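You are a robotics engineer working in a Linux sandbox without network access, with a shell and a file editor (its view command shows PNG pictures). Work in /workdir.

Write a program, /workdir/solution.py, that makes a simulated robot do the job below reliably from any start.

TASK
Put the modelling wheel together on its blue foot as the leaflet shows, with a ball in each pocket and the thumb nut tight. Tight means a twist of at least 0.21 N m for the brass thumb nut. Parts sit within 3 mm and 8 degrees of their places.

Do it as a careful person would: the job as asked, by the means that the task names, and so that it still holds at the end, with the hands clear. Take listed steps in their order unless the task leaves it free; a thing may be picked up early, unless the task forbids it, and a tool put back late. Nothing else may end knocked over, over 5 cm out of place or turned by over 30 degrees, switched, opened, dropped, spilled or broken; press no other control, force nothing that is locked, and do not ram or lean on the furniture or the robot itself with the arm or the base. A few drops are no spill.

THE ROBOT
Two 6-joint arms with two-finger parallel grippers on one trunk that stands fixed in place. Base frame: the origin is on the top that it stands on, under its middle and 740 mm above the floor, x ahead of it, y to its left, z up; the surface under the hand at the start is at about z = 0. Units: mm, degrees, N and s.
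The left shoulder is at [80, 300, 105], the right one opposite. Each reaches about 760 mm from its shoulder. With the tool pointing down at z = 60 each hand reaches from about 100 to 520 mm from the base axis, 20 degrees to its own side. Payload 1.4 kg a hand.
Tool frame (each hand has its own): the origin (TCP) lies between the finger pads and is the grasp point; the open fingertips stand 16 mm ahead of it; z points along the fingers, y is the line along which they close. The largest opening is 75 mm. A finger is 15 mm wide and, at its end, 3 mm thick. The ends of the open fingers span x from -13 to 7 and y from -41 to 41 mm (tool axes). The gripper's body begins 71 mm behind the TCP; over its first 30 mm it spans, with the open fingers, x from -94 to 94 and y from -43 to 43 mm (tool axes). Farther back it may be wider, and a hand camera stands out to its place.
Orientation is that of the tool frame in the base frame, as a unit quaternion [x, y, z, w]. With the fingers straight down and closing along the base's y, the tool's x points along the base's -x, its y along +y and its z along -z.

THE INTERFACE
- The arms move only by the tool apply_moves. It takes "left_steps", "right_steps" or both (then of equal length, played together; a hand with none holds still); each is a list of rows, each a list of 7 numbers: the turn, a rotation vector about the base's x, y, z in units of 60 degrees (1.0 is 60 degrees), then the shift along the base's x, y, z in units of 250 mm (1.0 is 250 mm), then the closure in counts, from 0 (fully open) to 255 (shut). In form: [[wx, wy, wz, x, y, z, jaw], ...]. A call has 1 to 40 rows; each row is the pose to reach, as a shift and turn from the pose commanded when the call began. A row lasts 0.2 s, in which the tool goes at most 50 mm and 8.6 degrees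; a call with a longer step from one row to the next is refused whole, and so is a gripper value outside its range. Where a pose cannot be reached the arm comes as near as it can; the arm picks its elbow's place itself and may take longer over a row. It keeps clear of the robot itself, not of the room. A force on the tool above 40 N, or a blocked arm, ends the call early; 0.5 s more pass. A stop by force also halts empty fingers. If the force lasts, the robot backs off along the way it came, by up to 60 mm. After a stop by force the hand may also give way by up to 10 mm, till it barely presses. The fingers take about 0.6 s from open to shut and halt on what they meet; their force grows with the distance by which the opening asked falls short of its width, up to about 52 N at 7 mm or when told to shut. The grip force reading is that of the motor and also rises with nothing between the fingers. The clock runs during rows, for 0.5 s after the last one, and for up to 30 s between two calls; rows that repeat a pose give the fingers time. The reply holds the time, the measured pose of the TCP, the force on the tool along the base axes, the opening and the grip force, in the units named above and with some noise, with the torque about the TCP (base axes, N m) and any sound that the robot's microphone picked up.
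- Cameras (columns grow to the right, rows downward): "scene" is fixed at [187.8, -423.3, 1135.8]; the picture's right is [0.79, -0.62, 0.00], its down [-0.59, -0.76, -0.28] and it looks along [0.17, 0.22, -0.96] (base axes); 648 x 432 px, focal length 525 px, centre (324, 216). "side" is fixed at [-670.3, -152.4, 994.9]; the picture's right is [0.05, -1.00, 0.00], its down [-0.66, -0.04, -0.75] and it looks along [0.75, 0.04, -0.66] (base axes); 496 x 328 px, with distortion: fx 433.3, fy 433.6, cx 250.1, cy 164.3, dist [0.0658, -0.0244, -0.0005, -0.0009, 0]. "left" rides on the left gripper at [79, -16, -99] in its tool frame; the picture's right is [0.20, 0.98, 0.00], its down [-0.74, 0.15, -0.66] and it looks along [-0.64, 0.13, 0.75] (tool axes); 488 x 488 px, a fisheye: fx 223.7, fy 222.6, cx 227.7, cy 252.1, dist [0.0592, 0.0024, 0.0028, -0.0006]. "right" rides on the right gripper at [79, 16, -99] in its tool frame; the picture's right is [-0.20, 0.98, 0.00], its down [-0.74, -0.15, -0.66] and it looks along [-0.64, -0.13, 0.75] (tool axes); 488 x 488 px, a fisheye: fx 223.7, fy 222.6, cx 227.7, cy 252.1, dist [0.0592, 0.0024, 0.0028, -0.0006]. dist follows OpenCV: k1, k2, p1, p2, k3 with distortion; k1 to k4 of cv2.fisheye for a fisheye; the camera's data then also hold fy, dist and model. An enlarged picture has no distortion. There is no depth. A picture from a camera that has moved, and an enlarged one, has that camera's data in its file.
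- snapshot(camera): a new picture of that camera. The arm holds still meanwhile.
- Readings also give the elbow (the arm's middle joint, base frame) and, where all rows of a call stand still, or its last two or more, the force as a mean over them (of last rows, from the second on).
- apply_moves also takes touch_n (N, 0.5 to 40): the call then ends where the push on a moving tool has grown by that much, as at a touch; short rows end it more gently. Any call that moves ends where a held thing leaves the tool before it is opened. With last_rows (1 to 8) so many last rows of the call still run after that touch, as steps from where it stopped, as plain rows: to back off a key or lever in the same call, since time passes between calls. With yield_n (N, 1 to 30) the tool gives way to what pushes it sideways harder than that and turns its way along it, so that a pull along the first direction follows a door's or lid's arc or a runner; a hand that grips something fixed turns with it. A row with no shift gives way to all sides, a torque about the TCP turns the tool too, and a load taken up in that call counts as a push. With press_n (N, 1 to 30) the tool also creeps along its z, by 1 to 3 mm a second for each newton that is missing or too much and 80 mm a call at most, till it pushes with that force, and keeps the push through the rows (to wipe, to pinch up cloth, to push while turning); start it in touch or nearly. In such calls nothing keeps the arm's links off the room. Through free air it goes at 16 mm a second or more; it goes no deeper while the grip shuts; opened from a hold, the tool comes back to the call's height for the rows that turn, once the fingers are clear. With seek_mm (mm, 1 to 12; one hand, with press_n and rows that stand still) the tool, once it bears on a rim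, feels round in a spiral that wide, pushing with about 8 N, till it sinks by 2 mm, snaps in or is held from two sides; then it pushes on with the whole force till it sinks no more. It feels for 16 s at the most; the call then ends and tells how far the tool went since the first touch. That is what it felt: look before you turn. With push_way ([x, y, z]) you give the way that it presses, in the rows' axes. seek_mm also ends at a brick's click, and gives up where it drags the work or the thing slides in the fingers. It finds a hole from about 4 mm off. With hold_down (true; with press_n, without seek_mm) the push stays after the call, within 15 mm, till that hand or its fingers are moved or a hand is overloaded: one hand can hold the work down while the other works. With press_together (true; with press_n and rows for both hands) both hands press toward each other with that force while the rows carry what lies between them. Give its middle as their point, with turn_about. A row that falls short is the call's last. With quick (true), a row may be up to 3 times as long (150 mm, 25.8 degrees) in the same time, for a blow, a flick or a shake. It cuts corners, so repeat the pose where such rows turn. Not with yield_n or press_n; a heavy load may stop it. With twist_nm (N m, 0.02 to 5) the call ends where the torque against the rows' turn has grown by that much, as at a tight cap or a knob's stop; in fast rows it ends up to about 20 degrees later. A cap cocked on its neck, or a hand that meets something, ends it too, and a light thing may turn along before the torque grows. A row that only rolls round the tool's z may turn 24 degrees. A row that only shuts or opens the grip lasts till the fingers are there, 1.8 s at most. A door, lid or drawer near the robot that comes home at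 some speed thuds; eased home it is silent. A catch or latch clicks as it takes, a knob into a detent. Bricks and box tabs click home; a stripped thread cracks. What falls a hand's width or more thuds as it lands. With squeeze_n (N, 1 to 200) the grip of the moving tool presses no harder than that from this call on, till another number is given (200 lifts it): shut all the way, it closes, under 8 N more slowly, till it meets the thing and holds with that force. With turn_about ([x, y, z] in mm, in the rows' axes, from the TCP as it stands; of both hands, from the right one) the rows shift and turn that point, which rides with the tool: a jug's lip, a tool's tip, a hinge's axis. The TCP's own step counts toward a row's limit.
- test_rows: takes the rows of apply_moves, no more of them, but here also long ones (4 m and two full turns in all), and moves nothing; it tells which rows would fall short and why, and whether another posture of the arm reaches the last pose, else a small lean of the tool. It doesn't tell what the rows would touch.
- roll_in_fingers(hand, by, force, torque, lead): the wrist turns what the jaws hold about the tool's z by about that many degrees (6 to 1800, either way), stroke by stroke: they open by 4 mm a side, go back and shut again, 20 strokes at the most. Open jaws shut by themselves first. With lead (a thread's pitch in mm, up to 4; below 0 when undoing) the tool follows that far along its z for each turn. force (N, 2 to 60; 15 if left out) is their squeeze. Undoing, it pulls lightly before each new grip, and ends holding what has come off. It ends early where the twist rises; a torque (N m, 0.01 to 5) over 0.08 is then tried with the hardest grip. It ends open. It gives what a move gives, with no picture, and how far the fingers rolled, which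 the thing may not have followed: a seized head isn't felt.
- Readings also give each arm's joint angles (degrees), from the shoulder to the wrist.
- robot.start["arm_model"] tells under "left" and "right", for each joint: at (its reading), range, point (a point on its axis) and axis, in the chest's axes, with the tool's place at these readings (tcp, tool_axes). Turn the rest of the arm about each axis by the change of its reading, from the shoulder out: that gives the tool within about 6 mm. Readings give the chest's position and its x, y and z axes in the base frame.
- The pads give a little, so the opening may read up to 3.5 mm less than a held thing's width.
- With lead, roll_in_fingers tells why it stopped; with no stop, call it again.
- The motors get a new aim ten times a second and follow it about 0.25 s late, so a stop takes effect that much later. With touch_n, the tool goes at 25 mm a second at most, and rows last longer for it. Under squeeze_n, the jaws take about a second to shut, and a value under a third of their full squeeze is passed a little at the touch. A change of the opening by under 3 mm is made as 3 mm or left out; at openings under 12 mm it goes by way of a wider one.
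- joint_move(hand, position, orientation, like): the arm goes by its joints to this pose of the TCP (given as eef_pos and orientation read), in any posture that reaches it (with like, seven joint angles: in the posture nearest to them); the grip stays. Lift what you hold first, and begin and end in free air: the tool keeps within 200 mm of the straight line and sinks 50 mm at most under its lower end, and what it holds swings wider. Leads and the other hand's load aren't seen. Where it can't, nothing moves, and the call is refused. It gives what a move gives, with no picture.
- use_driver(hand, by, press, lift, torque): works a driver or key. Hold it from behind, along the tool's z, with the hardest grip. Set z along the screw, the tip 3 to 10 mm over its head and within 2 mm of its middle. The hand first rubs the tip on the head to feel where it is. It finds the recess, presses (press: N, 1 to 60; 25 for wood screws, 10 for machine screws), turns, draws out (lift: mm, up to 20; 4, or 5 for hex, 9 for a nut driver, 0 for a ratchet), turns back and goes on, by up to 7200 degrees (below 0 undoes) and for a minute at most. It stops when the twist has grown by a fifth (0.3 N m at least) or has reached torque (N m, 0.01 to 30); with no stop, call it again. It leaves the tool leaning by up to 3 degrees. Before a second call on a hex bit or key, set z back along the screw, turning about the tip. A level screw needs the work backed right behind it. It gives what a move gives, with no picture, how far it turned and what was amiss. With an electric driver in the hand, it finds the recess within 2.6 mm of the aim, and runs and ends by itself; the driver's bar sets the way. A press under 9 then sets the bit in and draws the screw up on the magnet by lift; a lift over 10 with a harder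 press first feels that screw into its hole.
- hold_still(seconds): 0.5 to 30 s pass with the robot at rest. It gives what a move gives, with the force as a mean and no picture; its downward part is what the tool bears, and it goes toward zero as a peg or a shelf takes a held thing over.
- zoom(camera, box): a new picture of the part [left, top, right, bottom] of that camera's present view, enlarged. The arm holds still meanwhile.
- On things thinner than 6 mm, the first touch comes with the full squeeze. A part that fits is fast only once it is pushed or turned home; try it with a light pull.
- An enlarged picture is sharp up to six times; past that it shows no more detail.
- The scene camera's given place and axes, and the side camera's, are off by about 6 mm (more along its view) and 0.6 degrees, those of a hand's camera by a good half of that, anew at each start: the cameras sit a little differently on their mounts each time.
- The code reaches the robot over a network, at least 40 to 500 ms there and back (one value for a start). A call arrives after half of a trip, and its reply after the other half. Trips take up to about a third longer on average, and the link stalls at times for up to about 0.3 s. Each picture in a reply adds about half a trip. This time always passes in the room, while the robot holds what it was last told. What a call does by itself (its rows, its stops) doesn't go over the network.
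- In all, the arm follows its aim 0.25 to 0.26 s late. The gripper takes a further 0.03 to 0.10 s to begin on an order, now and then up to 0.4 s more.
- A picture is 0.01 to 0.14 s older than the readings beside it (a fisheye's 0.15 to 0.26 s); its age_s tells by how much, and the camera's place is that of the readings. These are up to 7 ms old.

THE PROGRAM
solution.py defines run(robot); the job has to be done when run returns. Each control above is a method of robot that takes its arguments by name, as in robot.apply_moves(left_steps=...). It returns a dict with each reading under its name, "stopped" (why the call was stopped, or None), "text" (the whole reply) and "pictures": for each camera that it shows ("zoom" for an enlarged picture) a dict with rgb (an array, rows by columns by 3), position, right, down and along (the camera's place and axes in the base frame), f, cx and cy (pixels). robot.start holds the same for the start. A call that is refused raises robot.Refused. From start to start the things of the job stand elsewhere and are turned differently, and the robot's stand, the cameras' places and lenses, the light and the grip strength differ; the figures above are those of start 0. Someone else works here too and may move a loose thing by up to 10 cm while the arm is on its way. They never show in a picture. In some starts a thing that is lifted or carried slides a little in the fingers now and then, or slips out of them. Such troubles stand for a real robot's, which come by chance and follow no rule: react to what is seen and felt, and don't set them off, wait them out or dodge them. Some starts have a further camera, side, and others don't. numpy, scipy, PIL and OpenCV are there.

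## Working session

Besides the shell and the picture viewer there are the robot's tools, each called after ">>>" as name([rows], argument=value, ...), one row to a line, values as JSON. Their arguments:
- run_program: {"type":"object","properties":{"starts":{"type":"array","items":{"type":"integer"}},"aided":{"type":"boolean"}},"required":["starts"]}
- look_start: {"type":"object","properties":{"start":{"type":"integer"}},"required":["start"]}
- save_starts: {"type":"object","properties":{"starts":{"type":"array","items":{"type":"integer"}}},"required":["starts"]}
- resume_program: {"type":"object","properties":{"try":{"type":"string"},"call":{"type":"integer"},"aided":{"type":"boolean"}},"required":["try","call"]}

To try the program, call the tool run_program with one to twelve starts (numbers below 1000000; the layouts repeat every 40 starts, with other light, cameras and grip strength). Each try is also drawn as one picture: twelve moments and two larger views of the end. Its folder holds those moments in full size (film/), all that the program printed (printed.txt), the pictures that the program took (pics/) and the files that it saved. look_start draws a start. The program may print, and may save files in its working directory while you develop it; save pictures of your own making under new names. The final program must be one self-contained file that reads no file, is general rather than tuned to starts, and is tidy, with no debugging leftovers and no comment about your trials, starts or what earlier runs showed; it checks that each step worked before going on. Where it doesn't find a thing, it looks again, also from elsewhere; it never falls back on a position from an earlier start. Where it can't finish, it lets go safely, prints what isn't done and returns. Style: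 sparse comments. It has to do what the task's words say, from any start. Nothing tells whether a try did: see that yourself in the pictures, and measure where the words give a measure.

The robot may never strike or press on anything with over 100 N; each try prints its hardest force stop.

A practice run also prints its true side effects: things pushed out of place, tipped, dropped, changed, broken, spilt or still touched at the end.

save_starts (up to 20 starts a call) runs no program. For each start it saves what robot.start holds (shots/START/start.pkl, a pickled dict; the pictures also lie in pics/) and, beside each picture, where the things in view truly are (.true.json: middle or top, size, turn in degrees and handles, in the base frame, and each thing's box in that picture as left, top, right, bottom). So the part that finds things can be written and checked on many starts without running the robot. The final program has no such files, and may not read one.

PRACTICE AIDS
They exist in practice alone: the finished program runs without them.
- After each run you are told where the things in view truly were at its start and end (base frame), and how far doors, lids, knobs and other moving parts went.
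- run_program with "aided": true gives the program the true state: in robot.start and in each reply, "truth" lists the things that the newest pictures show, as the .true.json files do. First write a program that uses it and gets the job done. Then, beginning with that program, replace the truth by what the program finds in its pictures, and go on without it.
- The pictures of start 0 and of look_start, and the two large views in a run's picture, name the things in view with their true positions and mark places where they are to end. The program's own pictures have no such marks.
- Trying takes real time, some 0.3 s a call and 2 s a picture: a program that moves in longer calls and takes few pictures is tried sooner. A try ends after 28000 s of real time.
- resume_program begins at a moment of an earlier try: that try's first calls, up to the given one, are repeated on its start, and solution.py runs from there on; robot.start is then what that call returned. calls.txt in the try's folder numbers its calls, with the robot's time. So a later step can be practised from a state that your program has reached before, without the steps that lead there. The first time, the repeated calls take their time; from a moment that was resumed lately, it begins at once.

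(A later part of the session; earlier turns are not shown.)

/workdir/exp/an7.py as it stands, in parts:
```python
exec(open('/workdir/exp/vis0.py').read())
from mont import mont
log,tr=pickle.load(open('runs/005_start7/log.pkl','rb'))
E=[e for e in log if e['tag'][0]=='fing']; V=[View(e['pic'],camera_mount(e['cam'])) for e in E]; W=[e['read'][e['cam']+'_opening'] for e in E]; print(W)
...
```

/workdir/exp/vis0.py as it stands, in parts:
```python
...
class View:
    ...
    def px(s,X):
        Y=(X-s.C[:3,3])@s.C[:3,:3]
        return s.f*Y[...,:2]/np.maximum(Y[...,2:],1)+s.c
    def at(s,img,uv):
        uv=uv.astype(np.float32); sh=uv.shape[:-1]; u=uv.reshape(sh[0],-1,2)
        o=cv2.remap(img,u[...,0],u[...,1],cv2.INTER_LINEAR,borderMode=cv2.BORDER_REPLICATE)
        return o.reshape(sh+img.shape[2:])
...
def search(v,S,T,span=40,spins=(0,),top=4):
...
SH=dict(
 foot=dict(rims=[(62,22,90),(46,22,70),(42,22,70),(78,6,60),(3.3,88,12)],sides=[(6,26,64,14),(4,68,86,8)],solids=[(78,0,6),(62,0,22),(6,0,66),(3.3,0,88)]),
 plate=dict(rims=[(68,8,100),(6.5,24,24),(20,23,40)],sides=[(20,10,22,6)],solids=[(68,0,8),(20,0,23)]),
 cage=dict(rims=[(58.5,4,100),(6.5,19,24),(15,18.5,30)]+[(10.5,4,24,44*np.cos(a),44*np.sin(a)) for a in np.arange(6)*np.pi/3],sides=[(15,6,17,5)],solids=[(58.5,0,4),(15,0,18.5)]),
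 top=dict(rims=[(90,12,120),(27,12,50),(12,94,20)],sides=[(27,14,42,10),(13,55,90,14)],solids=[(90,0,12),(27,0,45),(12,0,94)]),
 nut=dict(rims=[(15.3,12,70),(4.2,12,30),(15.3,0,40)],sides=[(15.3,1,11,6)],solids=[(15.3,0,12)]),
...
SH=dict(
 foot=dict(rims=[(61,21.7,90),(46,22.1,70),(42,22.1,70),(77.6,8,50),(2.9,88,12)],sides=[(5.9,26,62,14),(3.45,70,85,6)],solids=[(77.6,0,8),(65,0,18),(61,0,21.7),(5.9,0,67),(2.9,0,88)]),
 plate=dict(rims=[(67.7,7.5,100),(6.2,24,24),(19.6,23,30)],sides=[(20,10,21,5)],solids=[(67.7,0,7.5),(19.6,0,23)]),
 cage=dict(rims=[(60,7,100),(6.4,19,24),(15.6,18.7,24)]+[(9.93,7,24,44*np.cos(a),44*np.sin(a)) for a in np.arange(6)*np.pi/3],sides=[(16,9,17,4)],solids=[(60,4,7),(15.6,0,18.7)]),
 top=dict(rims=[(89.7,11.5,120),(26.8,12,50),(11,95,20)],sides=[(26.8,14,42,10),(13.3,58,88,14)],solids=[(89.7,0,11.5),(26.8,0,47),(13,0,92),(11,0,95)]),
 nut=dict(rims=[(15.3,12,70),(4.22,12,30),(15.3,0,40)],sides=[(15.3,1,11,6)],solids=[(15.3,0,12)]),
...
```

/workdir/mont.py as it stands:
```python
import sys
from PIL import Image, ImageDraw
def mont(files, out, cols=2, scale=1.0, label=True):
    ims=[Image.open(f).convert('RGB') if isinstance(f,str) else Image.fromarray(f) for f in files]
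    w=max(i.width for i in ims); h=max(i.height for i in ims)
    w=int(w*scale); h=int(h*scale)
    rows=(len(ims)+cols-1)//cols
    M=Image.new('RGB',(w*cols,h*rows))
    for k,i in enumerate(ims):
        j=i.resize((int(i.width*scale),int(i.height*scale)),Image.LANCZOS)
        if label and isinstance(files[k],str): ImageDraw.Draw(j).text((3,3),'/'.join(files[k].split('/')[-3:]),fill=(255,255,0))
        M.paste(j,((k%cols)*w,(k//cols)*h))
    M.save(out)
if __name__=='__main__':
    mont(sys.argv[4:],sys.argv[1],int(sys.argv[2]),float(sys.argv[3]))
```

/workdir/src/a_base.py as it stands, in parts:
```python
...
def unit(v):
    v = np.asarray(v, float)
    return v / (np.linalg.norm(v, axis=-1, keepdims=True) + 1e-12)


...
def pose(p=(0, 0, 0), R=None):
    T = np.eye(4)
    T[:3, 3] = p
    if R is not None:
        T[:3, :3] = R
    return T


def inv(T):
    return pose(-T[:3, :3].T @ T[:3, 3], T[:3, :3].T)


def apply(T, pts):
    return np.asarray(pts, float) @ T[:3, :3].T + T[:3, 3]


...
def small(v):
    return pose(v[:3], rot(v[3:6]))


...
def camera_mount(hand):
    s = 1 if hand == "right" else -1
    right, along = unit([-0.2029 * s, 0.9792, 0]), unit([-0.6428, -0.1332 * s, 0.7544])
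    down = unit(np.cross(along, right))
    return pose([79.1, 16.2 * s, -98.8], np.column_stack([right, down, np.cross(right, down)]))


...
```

>>> run_program(starts=[0,1,3,5,9,11,12,13,15,17,18], aided=true)

```text
start 0: the program ran to its end; ended at 51 s after 44 calls; force stops 0; side effects: none; picture: runs/006_start0/film.png
truly, at the start (base frame, mm): brass ball cage middle [304.0, 71.0, 24.0], turned -45.0 degrees; steel ball middle [340.0, -77.0, 10.0], turned 160.0 degrees; steel ball middle [169.0, -83.0, 10.0], turned 144.0 degrees; steel ball middle [486.0, -21.0, 10.0], turned -29.0 degrees; steel ball middle [398.0, 5.0, 10.0], turned -108.0 degrees; steel ball middle [88.0, 131.0, 10.0], turned -120.0 degrees; steel ball middle [141.0, 205.0, 10.0], turned 101.0 degrees; aluminium turning plate middle [575.0, -229.0, 12.0], turned -78.0 degrees; steel collar middle [199.0, 195.0, 13.0], turned -134.0 degrees; round plywood top middle [689.0, -452.0, 48.0], turned 169.0 degrees; brass thumb nut middle [107.0, -114.0, 6.0], turned -71.0 degrees; iron wheel foot middle [361.0, -177.0, 44.0], turned -45.0 degrees; bearing board middle [244.0, 64.0, 13.0], turned -45.0 degrees; leaflet middle [560.0, 92.0, 133.0], turned -43.0 degrees
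truly, at the end (base frame, mm): brass ball cage middle [304.0, 71.0, 24.0], turned -45.0 degrees; steel ball middle [340.0, -77.0, 10.0], turned 160.0 degrees; steel ball middle [169.0, -83.0, 10.0], turned 144.0 degrees; steel ball middle [486.0, -21.0, 10.0], turned -29.0 degrees; steel ball middle [398.0, 5.0, 10.0], turned -108.0 degrees; steel ball middle [88.0, 131.0, 10.0], turned -120.0 degrees; steel ball middle [141.0, 205.0, 10.0], turned 101.0 degrees; aluminium turning plate middle [575.0, -229.0, 12.0], turned -78.0 degrees; steel collar middle [199.0, 195.0, 13.0], turned -134.0 degrees; round plywood top middle [689.0, -452.0, 48.0], turned 169.0 degrees; brass thumb nut middle [107.0, -114.0, 6.0], turned -71.0 degrees; bearing board middle [244.0, 64.0, 13.0], turned -45.0 degrees; iron wheel foot middle [361.0, -177.0, 44.0], turned -45.0 degrees; leaflet middle [560.0, 92.0, 133.0], turned -43.0 degrees

start 1: the program ran to its end; ended at 67 s after 43 calls; force stops 0; side effects: none; picture: runs/006_start1/film.png
truly, at the start (base frame, mm): brass ball cage middle [421.0, -109.0, 24.0], turned -170.0 degrees; steel ball middle [417.0, 8.0, 24.0], turned 20.0 degrees; steel ball middle [318.0, -116.0, 24.0], turned 162.0 degrees; steel ball middle [437.0, -339.0, 10.0], turned -139.0 degrees; steel ball middle [425.0, -222.0, 10.0], turned 167.0 degrees; steel ball middle [244.0, -19.0, 10.0], turned 57.0 degrees; steel ball middle [437.0, 71.0, 24.0], turned -34.0 degrees; aluminium turning plate middle [252.0, -473.0, 12.0], turned 62.0 degrees; steel collar middle [196.0, 174.0, 5.0], turned 154.0 degrees; round plywood top middle [334.0, -690.0, 48.0], turned 86.0 degrees; brass thumb nut middle [217.0, -138.0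, 6.0], turned -95.0 degrees; iron wheel foot middle [280.0, -280.0, 44.0], turned -90.0 degrees; leaflet middle [615.0, -350.0, 133.0], turned -88.0 degrees; bearing board middle [372.0, -29.0, 13.0], turned -92.0 degrees
truly, at the end (base frame, mm): brass ball cage middle [421.0, -109.0, 24.0], turned -170.0 degrees; steel ball middle [417.0, 8.0, 24.0], turned 20.0 degrees; steel ball middle [318.0, -116.0, 24.0], turned 162.0 degrees; steel ball middle [437.0, -339.0, 10.0], turned -139.0 degrees; steel ball middle [425.0, -222.0, 10.0], turned 167.0 degrees; steel ball middle [244.0, -19.0, 10.0], turned 57.0 degrees; steel ball middle [437.0, 71.0, 24.0], turned -34.0 degrees; aluminium turning plate middle [252.0, -473.0, 12.0], turned 62.0 degrees; steel collar middle [196.0, 174.0, 5.0], turned 154.0 degrees; round plywood top middle [334.0, -690.0, 48.0], turned 86.0 degrees; brass thumb nut middle [217.0, -138.0, 6.0], turned -95.0 degrees; iron wheel foot middle [280.0, -280.0, 44.0], turned -90.0 degrees; bearing board middle [372.0, -29.0, 13.0], turned -92.0 degrees; leaflet middle [615.0, -350.0, 133.0], turned -88.0 degrees

start 3: the program ran to its end; ended at 59 s after 48 calls; force stops 0; side effects: none; picture: runs/006_start3/film.png
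truly, at the start (base frame, mm): brass ball cage middle [339.0, 35.0, 24.0], turned -45.0 degrees; steel ball middle [273.0, 102.0, 24.0], turned -40.0 degrees; steel ball middle [185.0, 155.0, 10.0], turned -121.0 degrees; steel ball middle [571.0, -69.0, 10.0], turned 127.0 degrees; steel ball middle [95.0, 31.0, 10.0], turned 36.0 degrees; steel ball middle [398.0, -67.0, 10.0], turned 55.0 degrees; steel ball middle [169.0, -121.0, 10.0], turned -96.0 degrees; aluminium turning plate middle [484.0, -360.0, 12.0], turned 140.0 degrees; steel collar middle [466.0, -107.0, 5.0], turned 159.0 degrees; round plywood top middle [776.0, -403.0, 48.0], turned -141.0 degrees; brass thumb nut middle [260.0, 185.0, 14.0], turned 41.0 degrees; iron wheel foot middle [396.0, -212.0, 44.0], turned -45.0 degrees; bearing board middle [279.0, 28.0, 13.0], turned -45.0 degrees; leaflet middle [627.0, 78.0, 133.0], turned -40.0 degrees
truly, at the end (base frame, mm): brass ball cage middle [339.0, 35.0, 24.0], turned -45.0 degrees; steel ball middle [273.0, 102.0, 24.0], turned -40.0 degrees; steel ball middle [185.0, 155.0, 10.0], turned -121.0 degrees; steel ball middle [571.0, -69.0, 10.0], turned 127.0 degrees; steel ball middle [95.0, 31.0, 10.0], turned 36.0 degrees; steel ball middle [398.0, -67.0, 10.0], turned 55.0 degrees; steel ball middle [169.0, -121.0, 10.0], turned -96.0 degrees; aluminium turning plate middle [484.0, -360.0, 12.0], turned 140.0 degrees; steel collar middle [466.0, -107.0, 5.0], turned 159.0 degrees; round plywood top middle [776.0, -403.0, 48.0], turned -141.0 degrees; brass thumb nut middle [260.0, 185.0, 14.0], turned 41.0 degrees; iron wheel foot middle [396.0, -212.0, 44.0], turned -45.0 degrees; bearing board middle [279.0, 28.0, 13.0], turned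 -45.0 degrees; leaflet middle [627.0, 78.0, 133.0], turned -40.0 degrees

start 5: the program ran to its end; ended at 44 s after 44 calls; force stops 0; side effects: none; picture: runs/006_start5/film.png
truly, at the start (base frame, mm): brass ball cage middle [369.0, -96.0, 24.0], turned 51.0 degrees; steel ball middle [270.0, -21.0, 24.0], turned -145.0 degrees; steel ball middle [431.0, -230.0, 10.0], turned -10.0 degrees; steel ball middle [288.0, 40.0, 24.0], turned 148.0 degrees; steel ball middle [238.0, 56.0, 24.0], turned -148.0 degrees; steel ball middle [144.0, 12.0, 10.0], turned -2.0 degrees; steel ball middle [53.0, -77.0, 10.0], turned -160.0 degrees; aluminium turning plate middle [546.0, -274.0, 12.0], turned 138.0 degrees; steel collar middle [311.0, -211.0, 5.0], turned 8.0 degrees; round plywood top middle [604.0, -542.0, 48.0], turned 80.0 degrees; brass thumb nut middle [315.0, 4.0, 20.0], turned -150.0 degrees; iron wheel foot middle [361.0, -318.0, 44.0], turned -45.0 degrees; bearing board middle [244.0, -78.0, 13.0], turned -45.0 degrees; leaflet middle [673.0, -130.0, 133.0], turned -47.0 degrees
truly, at the end (base frame, mm): brass ball cage middle [369.0, -96.0, 24.0], turned 51.0 degrees; steel ball middle [270.0, -21.0, 24.0], turned -145.0 degrees; steel ball middle [431.0, -230.0, 10.0], turned -10.0 degrees; steel ball middle [288.0, 40.0, 24.0], turned 148.0 degrees; steel ball middle [238.0, 56.0, 24.0], turned -148.0 degrees; steel ball middle [144.0, 12.0, 10.0], turned -2.0 degrees; steel ball middle [53.0, -77.0, 10.0], turned -160.0 degrees; aluminium turning plate middle [546.0, -274.0, 12.0], turned 138.0 degrees; steel collar middle [311.0, -211.0, 5.0], turned 8.0 degrees; round plywood top middle [604.0, -542.0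, 48.0], turned 80.0 degrees; brass thumb nut middle [315.0, 4.0, 20.0], turned -150.0 degrees; iron wheel foot middle [361.0, -318.0, 44.0], turned -45.0 degrees; bearing board middle [244.0, -78.0, 13.0], turned -45.0 degrees; leaflet middle [673.0, -130.0, 133.0], turned -47.0 degrees
STOP clock: 7.6
left_eef_pos: [262.1, 336.2, 170.1]
left_orientation: [-0.085, 0.996, 0.006, 0.033]
left_force: [-0.7, -1.1, -1.4]
left_wrist_torque: [0.0, 0.03, 0.01]
left_opening: 74.8
left_gripper_force: 0.1
left_joint angles: [-9.9, -7.7, 0.0, 100.8, 82.9, 90.2, -0.2]
left_elbow: [45.1, 297.1, 367.0]
right_eef_pos: [387.1, -297.0, 134.1]
right_orientation: [0.001, 1.0, 0.001, -0.003]
right_force: [0.5, 0.3, -0.1]
right_wrist_torque: [0.01, -0.04, -0.02]
right_opening: 75.0
right_gripper_force: 0.2
right_joint angles: [0.4, 22.6, 0.0, 75.4, 82.4, 89.9, 0.5]
right_elbow: [180.9, -299.0, 349.0]
left joints allow a turn about the tool's z of: [120.0, -130.0]
the left forearm leant on something, up to 22 N
chest position: [-0.0, 0.0, 105.1]
chest axes: [[1.0, 0.0, 0.0], [0.0, 1.0, 0.0], [0.0, 0.0, 1.0]]
stops so far: 1
stopped in row 3 (left hand): the arm was blocked; the commanded pose is now the measured one
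STOP clock: 43.5
left_eef_pos: [251.8, 335.9, 177.7]
left_orientation: [-0.053, 0.999, 0.002, 0.001]
left_force: [-0.7, -0.3, 0.2]
left_wrist_torque: [-0.05, 0.03, 0.01]
left_opening: 74.8
left_gripper_force: 0.1
left_joint angles: [-9.7, -6.2, 0.0, 98.4, 87.7, 90.2, -3.6]
left_elbow: [52.0, 299.1, 367.0]
right_eef_pos: [270.8, -300.9, 169.2]
right_orientation: [0.0, 0.999, -0.002, 0.044]
right_force: [-1.2, 0.7, 0.2]
right_wrist_torque: [0.01, 0.0, -0.01]
right_opening: 74.8
right_gripper_force: 0.0
right_joint angles: [-0.1, -7.5, 0.0, 100.8, 81.7, 90.2, -0.1]
right_elbow: [46.0, -300.0, 367.2]
left joints allow a turn about the tool's z of: [80.0, -90.0]
the left forearm leant on something, up to 33 N
chest position: [-0.0, 0.0, 105.1]
chest axes: [[1.0, -0.0001, 0.0], [0.0001, 1.0, 0.0], [0.0, 0.0, 1.0]]
stops so far: 2
stopped in row 3 (left hand): the arm was blocked (forearm on something outside); the commanded pose is now the measured one

start 9: the program ran to its end; ended at 61 s after 47 calls; force stops 0; side effects: none; picture: runs/006_start9/film.png
truly, at the start (base frame, mm): brass ball cage middle [415.0, 35.0, 24.0], turned -90.0 degrees; steel ball middle [231.0, 85.0, 10.0], turned 150.0 degrees; steel ball middle [188.0, 91.0, 10.0], turned -2.0 degrees; steel ball middle [332.0, 223.0, 10.0], turned 51.0 degrees; steel ball middle [416.0, -222.0, 10.0], turned 103.0 degrees; steel ball middle [393.0, -147.0, 10.0], turned -170.0 degrees; steel ball middle [489.0, -261.0, 10.0], turned -45.0 degrees; aluminium turning plate middle [209.0, -429.0, 12.0], turned 67.0 degrees; steel collar middle [421.0, -88.0, 5.0], turned 1.0 degrees; round plywood top middle [485.0, -572.0, 48.0], turned 139.0 degrees; brass thumb nut middle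 [399.0, 176.0, 20.0], turned 124.0 degrees; iron wheel foot middle [280.0, -180.0, 44.0], turned -90.0 degrees; bearing board middle [368.0, 72.0, 13.0], turned -90.0 degrees; leaflet middle [657.0, -179.0, 133.0], turned -93.0 degrees
truly, at the end (base frame, mm): brass ball cage middle [415.0, 35.0, 24.0], turned -90.0 degrees; steel ball middle [231.0, 85.0, 10.0], turned 150.0 degrees; steel ball middle [188.0, 91.0, 10.0], turned -2.0 degrees; steel ball middle [332.0, 223.0, 10.0], turned 51.0 degrees; steel ball middle [416.0, -222.0, 10.0], turned 103.0 degrees; steel ball middle [393.0, -147.0, 10.0], turned -170.0 degrees; steel ball middle [489.0, -261.0, 10.0], turned -45.0 degrees; aluminium turning plate middle [209.0, -429.0, 12.0], turned 67.0 degrees; steel collar middle [421.0, -88.0, 5.0], turned 1.0 degrees; round plywood top middle [485.0, -572.0, 48.0], turned 139.0 degrees; brass thumb nut middle [399.0, 176.0, 20.0], turned 124.0 degrees; bearing board middle [368.0, 72.0, 13.0], turned -90.0 degrees; iron wheel foot middle [280.0, -180.0, 44.0], turned -90.0 degrees; leaflet middle [657.0, -179.0, 133.0], turned -93.0 degrees

start 11: the program ran to its end; ended at 65 s after 46 calls; force stops 0; side effects: none; picture: runs/006_start11/film.png
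truly, at the start (base frame, mm): brass ball cage middle [328.0, 46.0, 24.0], turned -44.0 degrees; steel ball middle [136.0, -66.0, 10.0], turned 73.0 degrees; steel ball middle [219.0, -157.0, 10.0], turned 72.0 degrees; steel ball middle [296.0, -47.0, 24.0], turned -143.0 degrees; steel ball middle [384.0, -62.0, 10.0], turned -76.0 degrees; steel ball middle [191.0, 115.0, 24.0], turned -83.0 degrees; steel ball middle [175.0, 66.0, 24.0], turned -145.0 degrees; aluminium turning plate middle [543.0, -324.0, 12.0], turned 130.0 degrees; steel collar middle [288.0, 144.0, 19.0], turned -108.0 degrees; round plywood top middle [712.0, -490.0, 48.0], turned 115.0 degrees; brass thumb nut middle [464.0, 5.0, 6.0], turned -158.0 degrees; iron wheel foot middle [396.0, -212.0, 44.0], turned -45.0 degrees; bearing board middle [268.0, 38.0, 13.0], turned -44.0 degrees; leaflet middle [601.0, 78.0, 133.0], turned -49.0 degrees
truly, at the end (base frame, mm): brass ball cage middle [328.0, 46.0, 24.0], turned -44.0 degrees; steel ball middle [136.0, -66.0, 10.0], turned 73.0 degrees; steel ball middle [219.0, -157.0, 10.0], turned 72.0 degrees; steel ball middle [296.0, -47.0, 24.0], turned -143.0 degrees; steel ball middle [384.0, -62.0, 10.0], turned -76.0 degrees; steel ball middle [191.0, 115.0, 24.0], turned -83.0 degrees; steel ball middle [175.0, 66.0, 24.0], turned -145.0 degrees; aluminium turning plate middle [543.0, -324.0, 12.0], turned 130.0 degrees; steel collar middle [288.0, 144.0, 19.0], turned -108.0 degrees; round plywood top middle [712.0, -490.0, 48.0], turned 115.0 degrees; brass thumb nut middle [464.0, 5.0, 6.0], turned -158.0 degrees; bearing board middle [268.0, 38.0, 13.0], turned -44.0 degrees; iron wheel foot middle [396.0, -212.0, 44.0],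 turned -45.0 degrees; leaflet middle [601.0, 78.0, 133.0], turned -49.0 degrees

start 12: the program ran to its end; ended at 51 s after 45 calls; force stops 0; side effects: none; picture: runs/006_start12/film.png
truly, at the start (base frame, mm): brass ball cage middle [269.0, 106.0, 24.0], turned -45.0 degrees; steel ball middle [218.0, -16.0, 24.0], turned -16.0 degrees; steel ball middle [23.0, 100.0, 10.0], turned -8.0 degrees; steel ball middle [151.0, 227.0, 10.0], turned -179.0 degrees; steel ball middle [44.0, 170.0, 10.0], turned -47.0 degrees; steel ball middle [137.0, -81.0, 10.0], turned -134.0 degrees; steel ball middle [523.0, -44.0, 10.0], turned 169.0 degrees; aluminium turning plate middle [440.0, -330.0, 12.0], turned 44.0 degrees; steel collar middle [491.0, 26.0, 5.0], turned 41.0 degrees; round plywood top middle [759.0, -300.0, 48.0], turned -3.0 degrees; brass thumb nut middle [405.0, -42.0, 6.0], turned -131.0 degrees; iron wheel foot middle [325.0, -141.0, 44.0], turned -45.0 degrees; bearing board middle [209.0, 99.0, 13.0], turned -45.0 degrees; leaflet middle [535.0, 175.0, 133.0], turned -43.0 degrees
truly, at the end (base frame, mm): brass ball cage middle [269.0, 106.0, 24.0], turned -45.0 degrees; steel ball middle [218.0, -16.0, 24.0], turned -16.0 degrees; steel ball middle [23.0, 100.0, 10.0], turned -8.0 degrees; steel ball middle [151.0, 227.0, 10.0], turned -179.0 degrees; steel ball middle [44.0, 170.0, 10.0], turned -47.0 degrees; steel ball middle [137.0, -81.0, 10.0], turned -134.0 degrees; steel ball middle [523.0, -44.0, 10.0], turned 169.0 degrees; aluminium turning plate middle [440.0, -330.0, 12.0], turned 44.0 degrees; steel collar middle [491.0, 26.0, 5.0], turned 41.0 degrees; round plywood top middle [759.0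, -300.0, 48.0], turned -3.0 degrees; brass thumb nut middle [405.0, -42.0, 6.0], turned -131.0 degrees; bearing board middle [209.0, 99.0, 13.0], turned -45.0 degrees; iron wheel foot middle [325.0, -141.0, 44.0], turned -45.0 degrees; leaflet middle [535.0, 175.0, 133.0], turned -43.0 degrees

start 13: the program ran to its end; ended at 49 s after 44 calls; force stops 0; side effects: none; picture: runs/006_start13/film.png
truly, at the start (base frame, mm): brass ball cage middle [413.0, 50.0, 24.0], turned -97.0 degrees; steel ball middle [327.0, 248.0, 10.0], turned -16.0 degrees; steel ball middle [298.0, 14.0, 24.0], turned -94.0 degrees; steel ball middle [397.0, -69.0, 10.0], turned 121.0 degrees; steel ball middle [405.0, -214.0, 10.0], turned -174.0 degrees; steel ball middle [197.0, 29.0, 10.0], turned -11.0 degrees; steel ball middle [320.0, 64.0, 24.0], turned 33.0 degrees; aluminium turning plate middle [332.0, -355.0, 12.0], turned 175.0 degrees; steel collar middle [118.0, 114.0, 5.0], turned 21.0 degrees; round plywood top middle [353.0, -597.0, 48.0], turned 11.0 degrees; brass thumb nut middle [452.0, 164.0, 20.0], turned -134.0 degrees; iron wheel foot middle [280.0, -180.0, 44.0], turned -90.0 degrees; bearing board middle [371.0, 93.0, 13.0], turned -97.0 degrees; leaflet middle [627.0, -238.0, 133.0], turned -89.0 degrees
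truly, at the end (base frame, mm): brass ball cage middle [413.0, 50.0, 24.0], turned -97.0 degrees; steel ball middle [327.0, 248.0, 10.0], turned -16.0 degrees; steel ball middle [298.0, 14.0, 24.0], turned -94.0 degrees; steel ball middle [397.0, -69.0, 10.0], turned 121.0 degrees; steel ball middle [405.0, -214.0, 10.0], turned -174.0 degrees; steel ball middle [197.0, 29.0, 10.0], turned -11.0 degrees; steel ball middle [320.0, 64.0, 24.0], turned 33.0 degrees; aluminium turning plate middle [332.0, -355.0, 12.0], turned 175.0 degrees; steel collar middle [118.0, 114.0, 5.0], turned 21.0 degrees; round plywood top middle [353.0, -597.0, 48.0], turned 11.0 degrees; brass thumb nut middle [452.0, 164.0, 20.0], turned -134.0 degrees; bearing board middle [371.0, 93.0, 13.0], turned -97.0 degrees; iron wheel foot middle [280.0, -180.0, 44.0], turned -90.0 degrees; leaflet middle [627.0, -238.0, 133.0], turned -89.0 degrees

start 15: the program ran to its end; ended at 54 s after 44 calls; force stops 0; side effects: none; picture: runs/006_start15/film.png
truly, at the start (base frame, mm): brass ball cage middle [433.0, 202.0, 16.0], turned -32.0 degrees; steel ball middle [344.0, -63.0, 10.0], turned -28.0 degrees; steel ball middle [461.0, 41.0, 24.0], turned 3.0 degrees; steel ball middle [462.0, -32.0, 24.0], turned -156.0 degrees; steel ball middle [285.0, 221.0, 10.0], turned 38.0 degrees; steel ball middle [498.0, -37.0, 10.0], turned -91.0 degrees; steel ball middle [229.0, -4.0, 10.0], turned 7.0 degrees; aluminium turning plate middle [243.0, -407.0, 12.0], turned -78.0 degrees; steel collar middle [455.0, -177.0, 5.0], turned 23.0 degrees; round plywood top middle [416.0, -642.0, 48.0], turned -115.0 degrees; brass thumb nut middle [158.0, 50.0, 6.0],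 turned 90.0 degrees; iron wheel foot middle [280.0, -180.0, 44.0], turned -90.0 degrees; bearing board middle [368.0, 72.0, 13.0], turned -90.0 degrees; leaflet middle [638.0, -167.0, 133.0], turned -88.0 degrees
truly, at the end (base frame, mm): brass ball cage middle [433.0, 202.0, 16.0], turned -32.0 degrees; steel ball middle [344.0, -63.0, 10.0], turned -28.0 degrees; steel ball middle [461.0, 41.0, 24.0], turned 3.0 degrees; steel ball middle [462.0, -32.0, 24.0], turned -156.0 degrees; steel ball middle [285.0, 221.0, 10.0], turned 38.0 degrees; steel ball middle [498.0, -37.0, 10.0], turned -91.0 degrees; steel ball middle [229.0, -4.0, 10.0], turned 7.0 degrees; aluminium turning plate middle [243.0, -407.0, 12.0], turned -78.0 degrees; steel collar middle [455.0, -177.0, 5.0], turned 23.0 degrees; round plywood top middle [416.0, -642.0, 48.0], turned -115.0 degrees; brass thumb nut middle [158.0, 50.0, 6.0], turned 90.0 degrees; iron wheel foot middle [280.0, -180.0, 44.0], turned -90.0 degrees; bearing board middle [368.0, 72.0, 13.0], turned -90.0 degrees; leaflet middle [638.0, -167.0, 133.0], turned -88.0 degrees

start 17: the program ran to its end; ended at 64 s after 46 calls; force stops 0; side effects: none; picture: runs/006_start17/film.png
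truly, at the start (base frame, mm): brass ball cage middle [344.0, 163.0, 22.0], turned -125.0 degrees; steel ball middle [217.0, 186.0, 10.0], turned 172.0 degrees; steel ball middle [320.0, 33.0, 24.0], turned 57.0 degrees; steel ball middle [463.0, -112.0, 10.0], turned -167.0 degrees; steel ball middle [550.0, -89.0, 10.0], turned -3.0 degrees; steel ball middle [300.0, -114.0, 10.0], turned 61.0 degrees; steel ball middle [411.0, -122.0, 10.0], turned -49.0 degrees; aluminium turning plate middle [503.0, -402.0, 12.0], turned 54.0 degrees; steel collar middle [253.0, 91.0, 19.0], turned 65.0 degrees; round plywood top middle [824.0, -384.0, 48.0], turned -166.0 degrees; brass thumb nut middle [200.0, -150.0, 6.0], turned 152.0 degrees; iron wheel foot middle [396.0, -212.0, 44.0], turned -45.0 degrees; bearing board middle [285.0, 44.0, 13.0], turned -46.0 degrees; leaflet middle [715.0, 13.0, 133.0], turned -44.0 degrees
truly, at the end (base frame, mm): brass ball cage middle [344.0, 163.0, 22.0], turned -125.0 degrees; steel ball middle [217.0, 186.0, 10.0], turned 172.0 degrees; steel ball middle [320.0, 33.0, 24.0], turned 57.0 degrees; steel ball middle [463.0, -112.0, 10.0], turned -167.0 degrees; steel ball middle [550.0, -89.0, 10.0], turned -3.0 degrees; steel ball middle [300.0, -114.0, 10.0], turned 61.0 degrees; steel ball middle [411.0, -122.0, 10.0], turned -49.0 degrees; aluminium turning plate middle [503.0, -402.0, 12.0], turned 54.0 degrees; steel collar middle [253.0, 91.0, 19.0], turned 65.0 degrees; round plywood top middle [824.0, -384.0, 48.0], turned -166.0 degrees; brass thumb nut middle [200.0, -150.0, 6.0], turned 152.0 degrees; bearing board middle [285.0, 44.0, 13.0], turned -46.0 degrees; iron wheel foot middle [396.0, -212.0, 44.0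], turned -45.0 degrees

start 18: the program ran to its end; ended at 49 s after 43 calls; force stops 0; side effects: none; picture: runs/006_start18/film.png
truly, at the start (base frame, mm): brass ball cage middle [437.0, 28.0, 24.0], turned -84.0 degrees; steel ball middle [378.0, 216.0, 10.0], turned -133.0 degrees; steel ball middle [300.0, -84.0, 10.0], turned 116.0 degrees; steel ball middle [285.0, 6.0, 24.0], turned -94.0 degrees; steel ball middle [440.0, -134.0, 10.0], turned -173.0 degrees; steel ball middle [482.0, -125.0, 10.0], turned 158.0 degrees; steel ball middle [204.0, -35.0, 10.0], turned 124.0 degrees; aluminium turning plate middle [243.0, -387.0, 12.0], turned 7.0 degrees; steel collar middle [115.0, 108.0, 5.0], turned 92.0 degrees; round plywood top middle [478.0, -535.0, 48.0], turned -155.0 degrees; brass thumb nut middle [454.0, 146.0, 20.0], turned -167.0 degrees; iron wheel foot middle [280.0, -180.0, 44.0], turned -90.0 degrees; bearing board middle [385.0, 60.0, 13.0], turned -84.0 degrees; leaflet middle [639.0, -149.0, 133.0], turned -90.0 degrees
truly, at the end (base frame, mm): brass ball cage middle [437.0, 28.0, 24.0], turned -84.0 degrees; steel ball middle [378.0, 216.0, 10.0], turned -133.0 degrees; steel ball middle [300.0, -84.0, 10.0], turned 116.0 degrees; steel ball middle [285.0, 6.0, 24.0], turned -94.0 degrees; steel ball middle [440.0, -134.0, 10.0], turned -173.0 degrees; steel ball middle [482.0, -125.0, 10.0], turned 158.0 degrees; steel ball middle [204.0, -35.0, 10.0], turned 124.0 degrees; aluminium turning plate middle [243.0, -387.0, 12.0], turned 7.0 degrees; steel collar middle [115.0, 108.0, 5.0], turned 92.0 degrees; round plywood top middle [478.0, -535.0, 48.0], turned -155.0 degrees; brass thumb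 nut middle [454.0, 146.0, 20.0], turned -167.0 degrees; bearing board middle [385.0, 60.0, 13.0], turned -84.0 degrees; iron wheel foot middle [280.0, -180.0, 44.0], turned -90.0 degrees; leaflet middle [639.0, -149.0, 133.0], turned -90.0 degrees
```

```bash
cd /workdir
python3 - <<'EOF'
import pickle,numpy as np
for s in range(20):
    d=pickle.load(open(f'/workdir/shots/{s}/start.pkl','rb')); print(s,d['pictures']['side']['position'],end='; ')
EOF
python3 mont.py tmp/a.png 3 1 shots/5/pics/000_side.png shots/5/pics/000_left.png shots/11/pics/000_side.png shots/12/pics/000_side.png shots/11/pics/000_left.png shots/2/pics/000_side.png
```

```text
0 [-670.3 -152.4  994.9]; 1 [459.4 380.5 982.1]; 2 [ 38.1 261.2 997.6]; 3 [-154.1 -159.1  981.8]; 4 [ 15.5 842.6 419.9]; 5 [-311.9  -54.4  827.8]; 6 [-437.5  674.3  971.1]; 7 [ -5.7 670.1 772.7]; 8 [-289.6  365.9  882.5]; 9 [-100.2  622.1  735.8]; 10 [-289.9  290.4  748.2]; 11 [-380.7   34.6 1153.8]; 12 [-446.9  127.  1261.5]; 13 [590.2 464.2 855.7]; 14 [-95.1 482.8 856.6]; 15 [-321.3  350.6  846.7]; 16 [-179.3  501.9  761.7]; 17 [-240.7  212.8  738.2]; 18 [-612.5 1002.2 1264.6]; 19 [-351.1  230.7  734.2]; 
```

View /workdir/tmp/a.png

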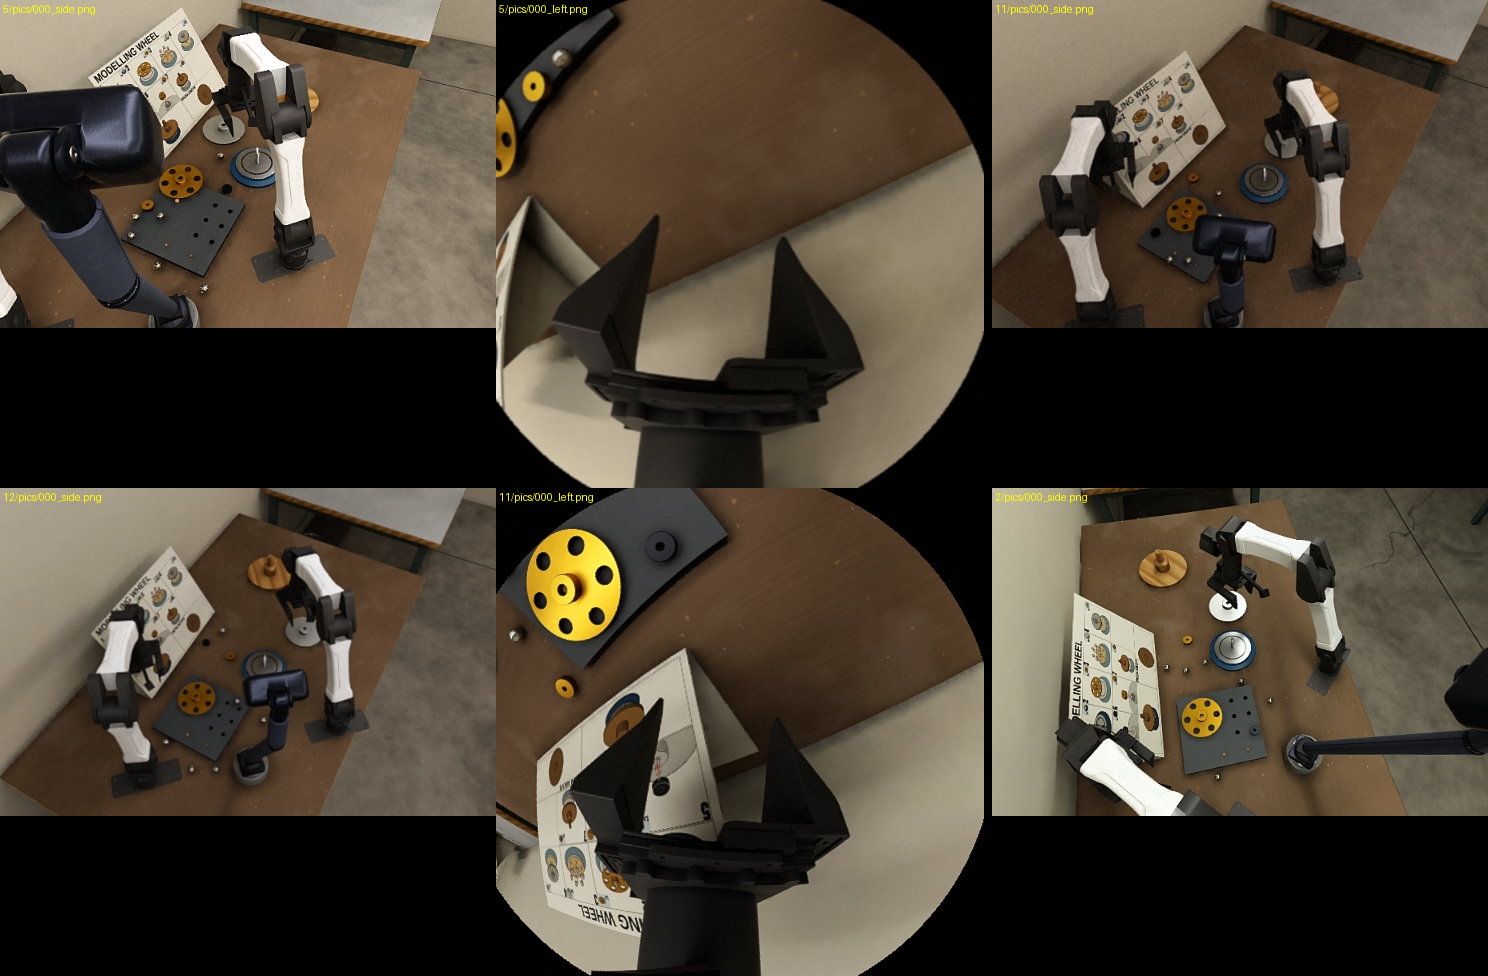

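```bash
cd /workdir
cat > exp/an8.py <<'EOF'
exec(open('/workdir/exp/vis0.py').read())
from mont import mont
import glob
O=[];cams=[]
for fn in sorted(glob.glob('runs/00[56]_*/log.pkl')):
    log,tr=pickle.load(open(fn,'rb'))
    for e in log:
        if e['tag'][0]=='fing' and e['tag'][1]<200:
            if (fn,e['cam']) not in cams: cams.append((fn,e['cam']))
            O.append((cams.index((fn,e['cam'])),View(e['pic'],camera_mount(e['cam'])),e['read'][e['cam']+'_opening']))
# vertices: far edge, B, A, top in, top out, outer start, K, base
Vx=np.array([[-19,0,-6],[-2.6,0,13.9],[7.8,0,13.5],[7.5,1.6,14.9],[7.5,2.6,14.9],[7.5,3.3,13.9],[7.8,7.7,-13.1],[7.6,13,-25.]])
SEG=[(0,1,14),(1,2,10),(3,4,3),(5,6,20),(6,7,10)]
def pts(Vx,v,w,T):
    U=[];N=[]
    for sg in (-1,1):
        for a,b,k in SEG:
            if b<3 and w/2-sg*v.C[1,3]<8: continue
            t=np.linspace(.1,.9,k)[:,None]; uv=v.px(apply(T,(Vx[a]+(Vx[b]-Vx[a])*t+[0,w/2,0])*[1,sg,1])); d=unit(uv[-1]-uv[0]); U.append(uv); N.append(np.tile([d[1]*sg,-d[0]*sg],(k,1)))
    return np.vstack(U),np.vstack(N)
def meas(v,uv,n,reach):
    s=np.arange(-reach-1,reach+1.01,.5); p=v.at(v.img,uv[:,None]+s[None,:,None]*n[:,None]).mean(2); g=p[:,2:]-p[:,:-2]; s=s[1:-1]
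    i=g[:,1:-1].argmax(1)+1; r=np.arange(len(i)); a,b,c=g[r,i-1],g[r,i],g[r,i+1]
    return s[i]+np.clip(.25*(a-c)/np.minimum(a-2*b+c,-1e-6),-.5,.5),b
X=np.zeros((len(cams),6)); sc=np.array([1,1,1,.01,.01,.01]); V0=Vx.copy()
for it,reach in enumerate((45,40,30,15,8,5,4,3,3,2,2)):
    nP=24+6*len(cams); A=np.diag(np.r_[np.ones(24)*(1e6 if it<3 else 1),np.tile(1/np.square([2,2,2,.3,.3,.3]),len(cams))]); b=-A@np.r_[(Vx-V0).ravel()*(it<3),X.ravel()]; rs=[]
    for c,v,w in O:
        uv,n=pts(Vx,v,w,small(X[c]*sc)); e,st=meas(v,uv,n,reach); ok=np.all((uv>3)&(uv<484),1)&(st>3)
        J=np.zeros((len(e),nP))
        for j in range(24): J[:,j]=((pts(Vx+1e-3*np.eye(24)[j].reshape(8,3),v,w,small(X[c]*sc))[0]-uv)*n).sum(1)*1e3
        for j in range(6): J[:,24+6*c+j]=((pts(Vx,v,w,small((X[c]+1e-3*np.eye(6)[j])*sc))[0]-uv)*n).sum(1)*1e3
        W=ok/(1+(e/(reach/2))**2)/(reach/4)**2; A+=J.T@(J*W[:,None]); b+=J.T@(W*e); rs.append(np.sqrt(np.mean(e[ok]**2)))
    d=np.linalg.solve(A,b); Vx+=d[:24].reshape(8,3); X+=d[24:].reshape(-1,6)
    if it>3: m=X[:,:3].mean(0)*[1,0,1]; Vx+=m; X[:,:3]-=m
print(Vx,np.percentile(rs,[50,90,100]),X.mean(0),X.std(0),np.abs(X).max(0),X[:2])
ims=[]
for c,v,w in O[4:7]:
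    im=(255*(v.rgb/255.)**.6).astype(np.uint8)
    for u in pts(Vx,v,w,small(X[c]*sc))[0]: cv2.circle(im,tuple(int(round(a)) for a in u),1,(255,0,255),-1)
    ims.append(im)
mont(ims,'tmp/a.png',3,.8)
log,tr=pickle.load(open('runs/005_start7/log.pkl','rb'))
for e in log:
    if e['tag'][0]=='touch' and e['tag'][1] in (14,12):
        v=View(e['pic']); F,q,I=search(v,SH['foot'],pose([280,-80,0]),span=15); To=inv(F)@v.C@inv(camera_mount('right'))@small(X[1]*sc); print(e['tag'],round(q,2),To[:3,3],To[2,:3])
EOF
time python3 exp/an8.py
```

```text
[[-22.47   0.15  -3.26]
 [ -5.4   -0.03  15.29]
 [  7.14  -0.06  15.07]
 [  5.38   2.07  16.2 ]
 [  5.97   2.57  14.84]
 [  5.56   3.15  14.29]
 [  5.54   7.75 -11.62]
 [  5.83  12.93 -24.62]] [0.28 0.47 0.62] [-0.   -0.47  0.   -0.04 -0.    0.03] [3.08 2.05 3.24 0.32 0.37 0.43] [6.9  5.52 8.26 0.64 0.74 0.76] [[-0.3  -0.93  2.99  0.53  0.3  -0.39]
 [ 2.59 -0.66 -1.72 -0.33 -0.26  0.43]]
('touch', np.float64(14.0)) 0.44 [100.37 -55.22  16.45] [ 0.01 -0.01 -1.  ]
('touch', np.float64(12.0)) 0.44 [100.39 -55.18  16.47] [ 0.01 -0.   -1.  ]
real	0m6.867s
user	0m12.492s
sys	0m0.177s
```

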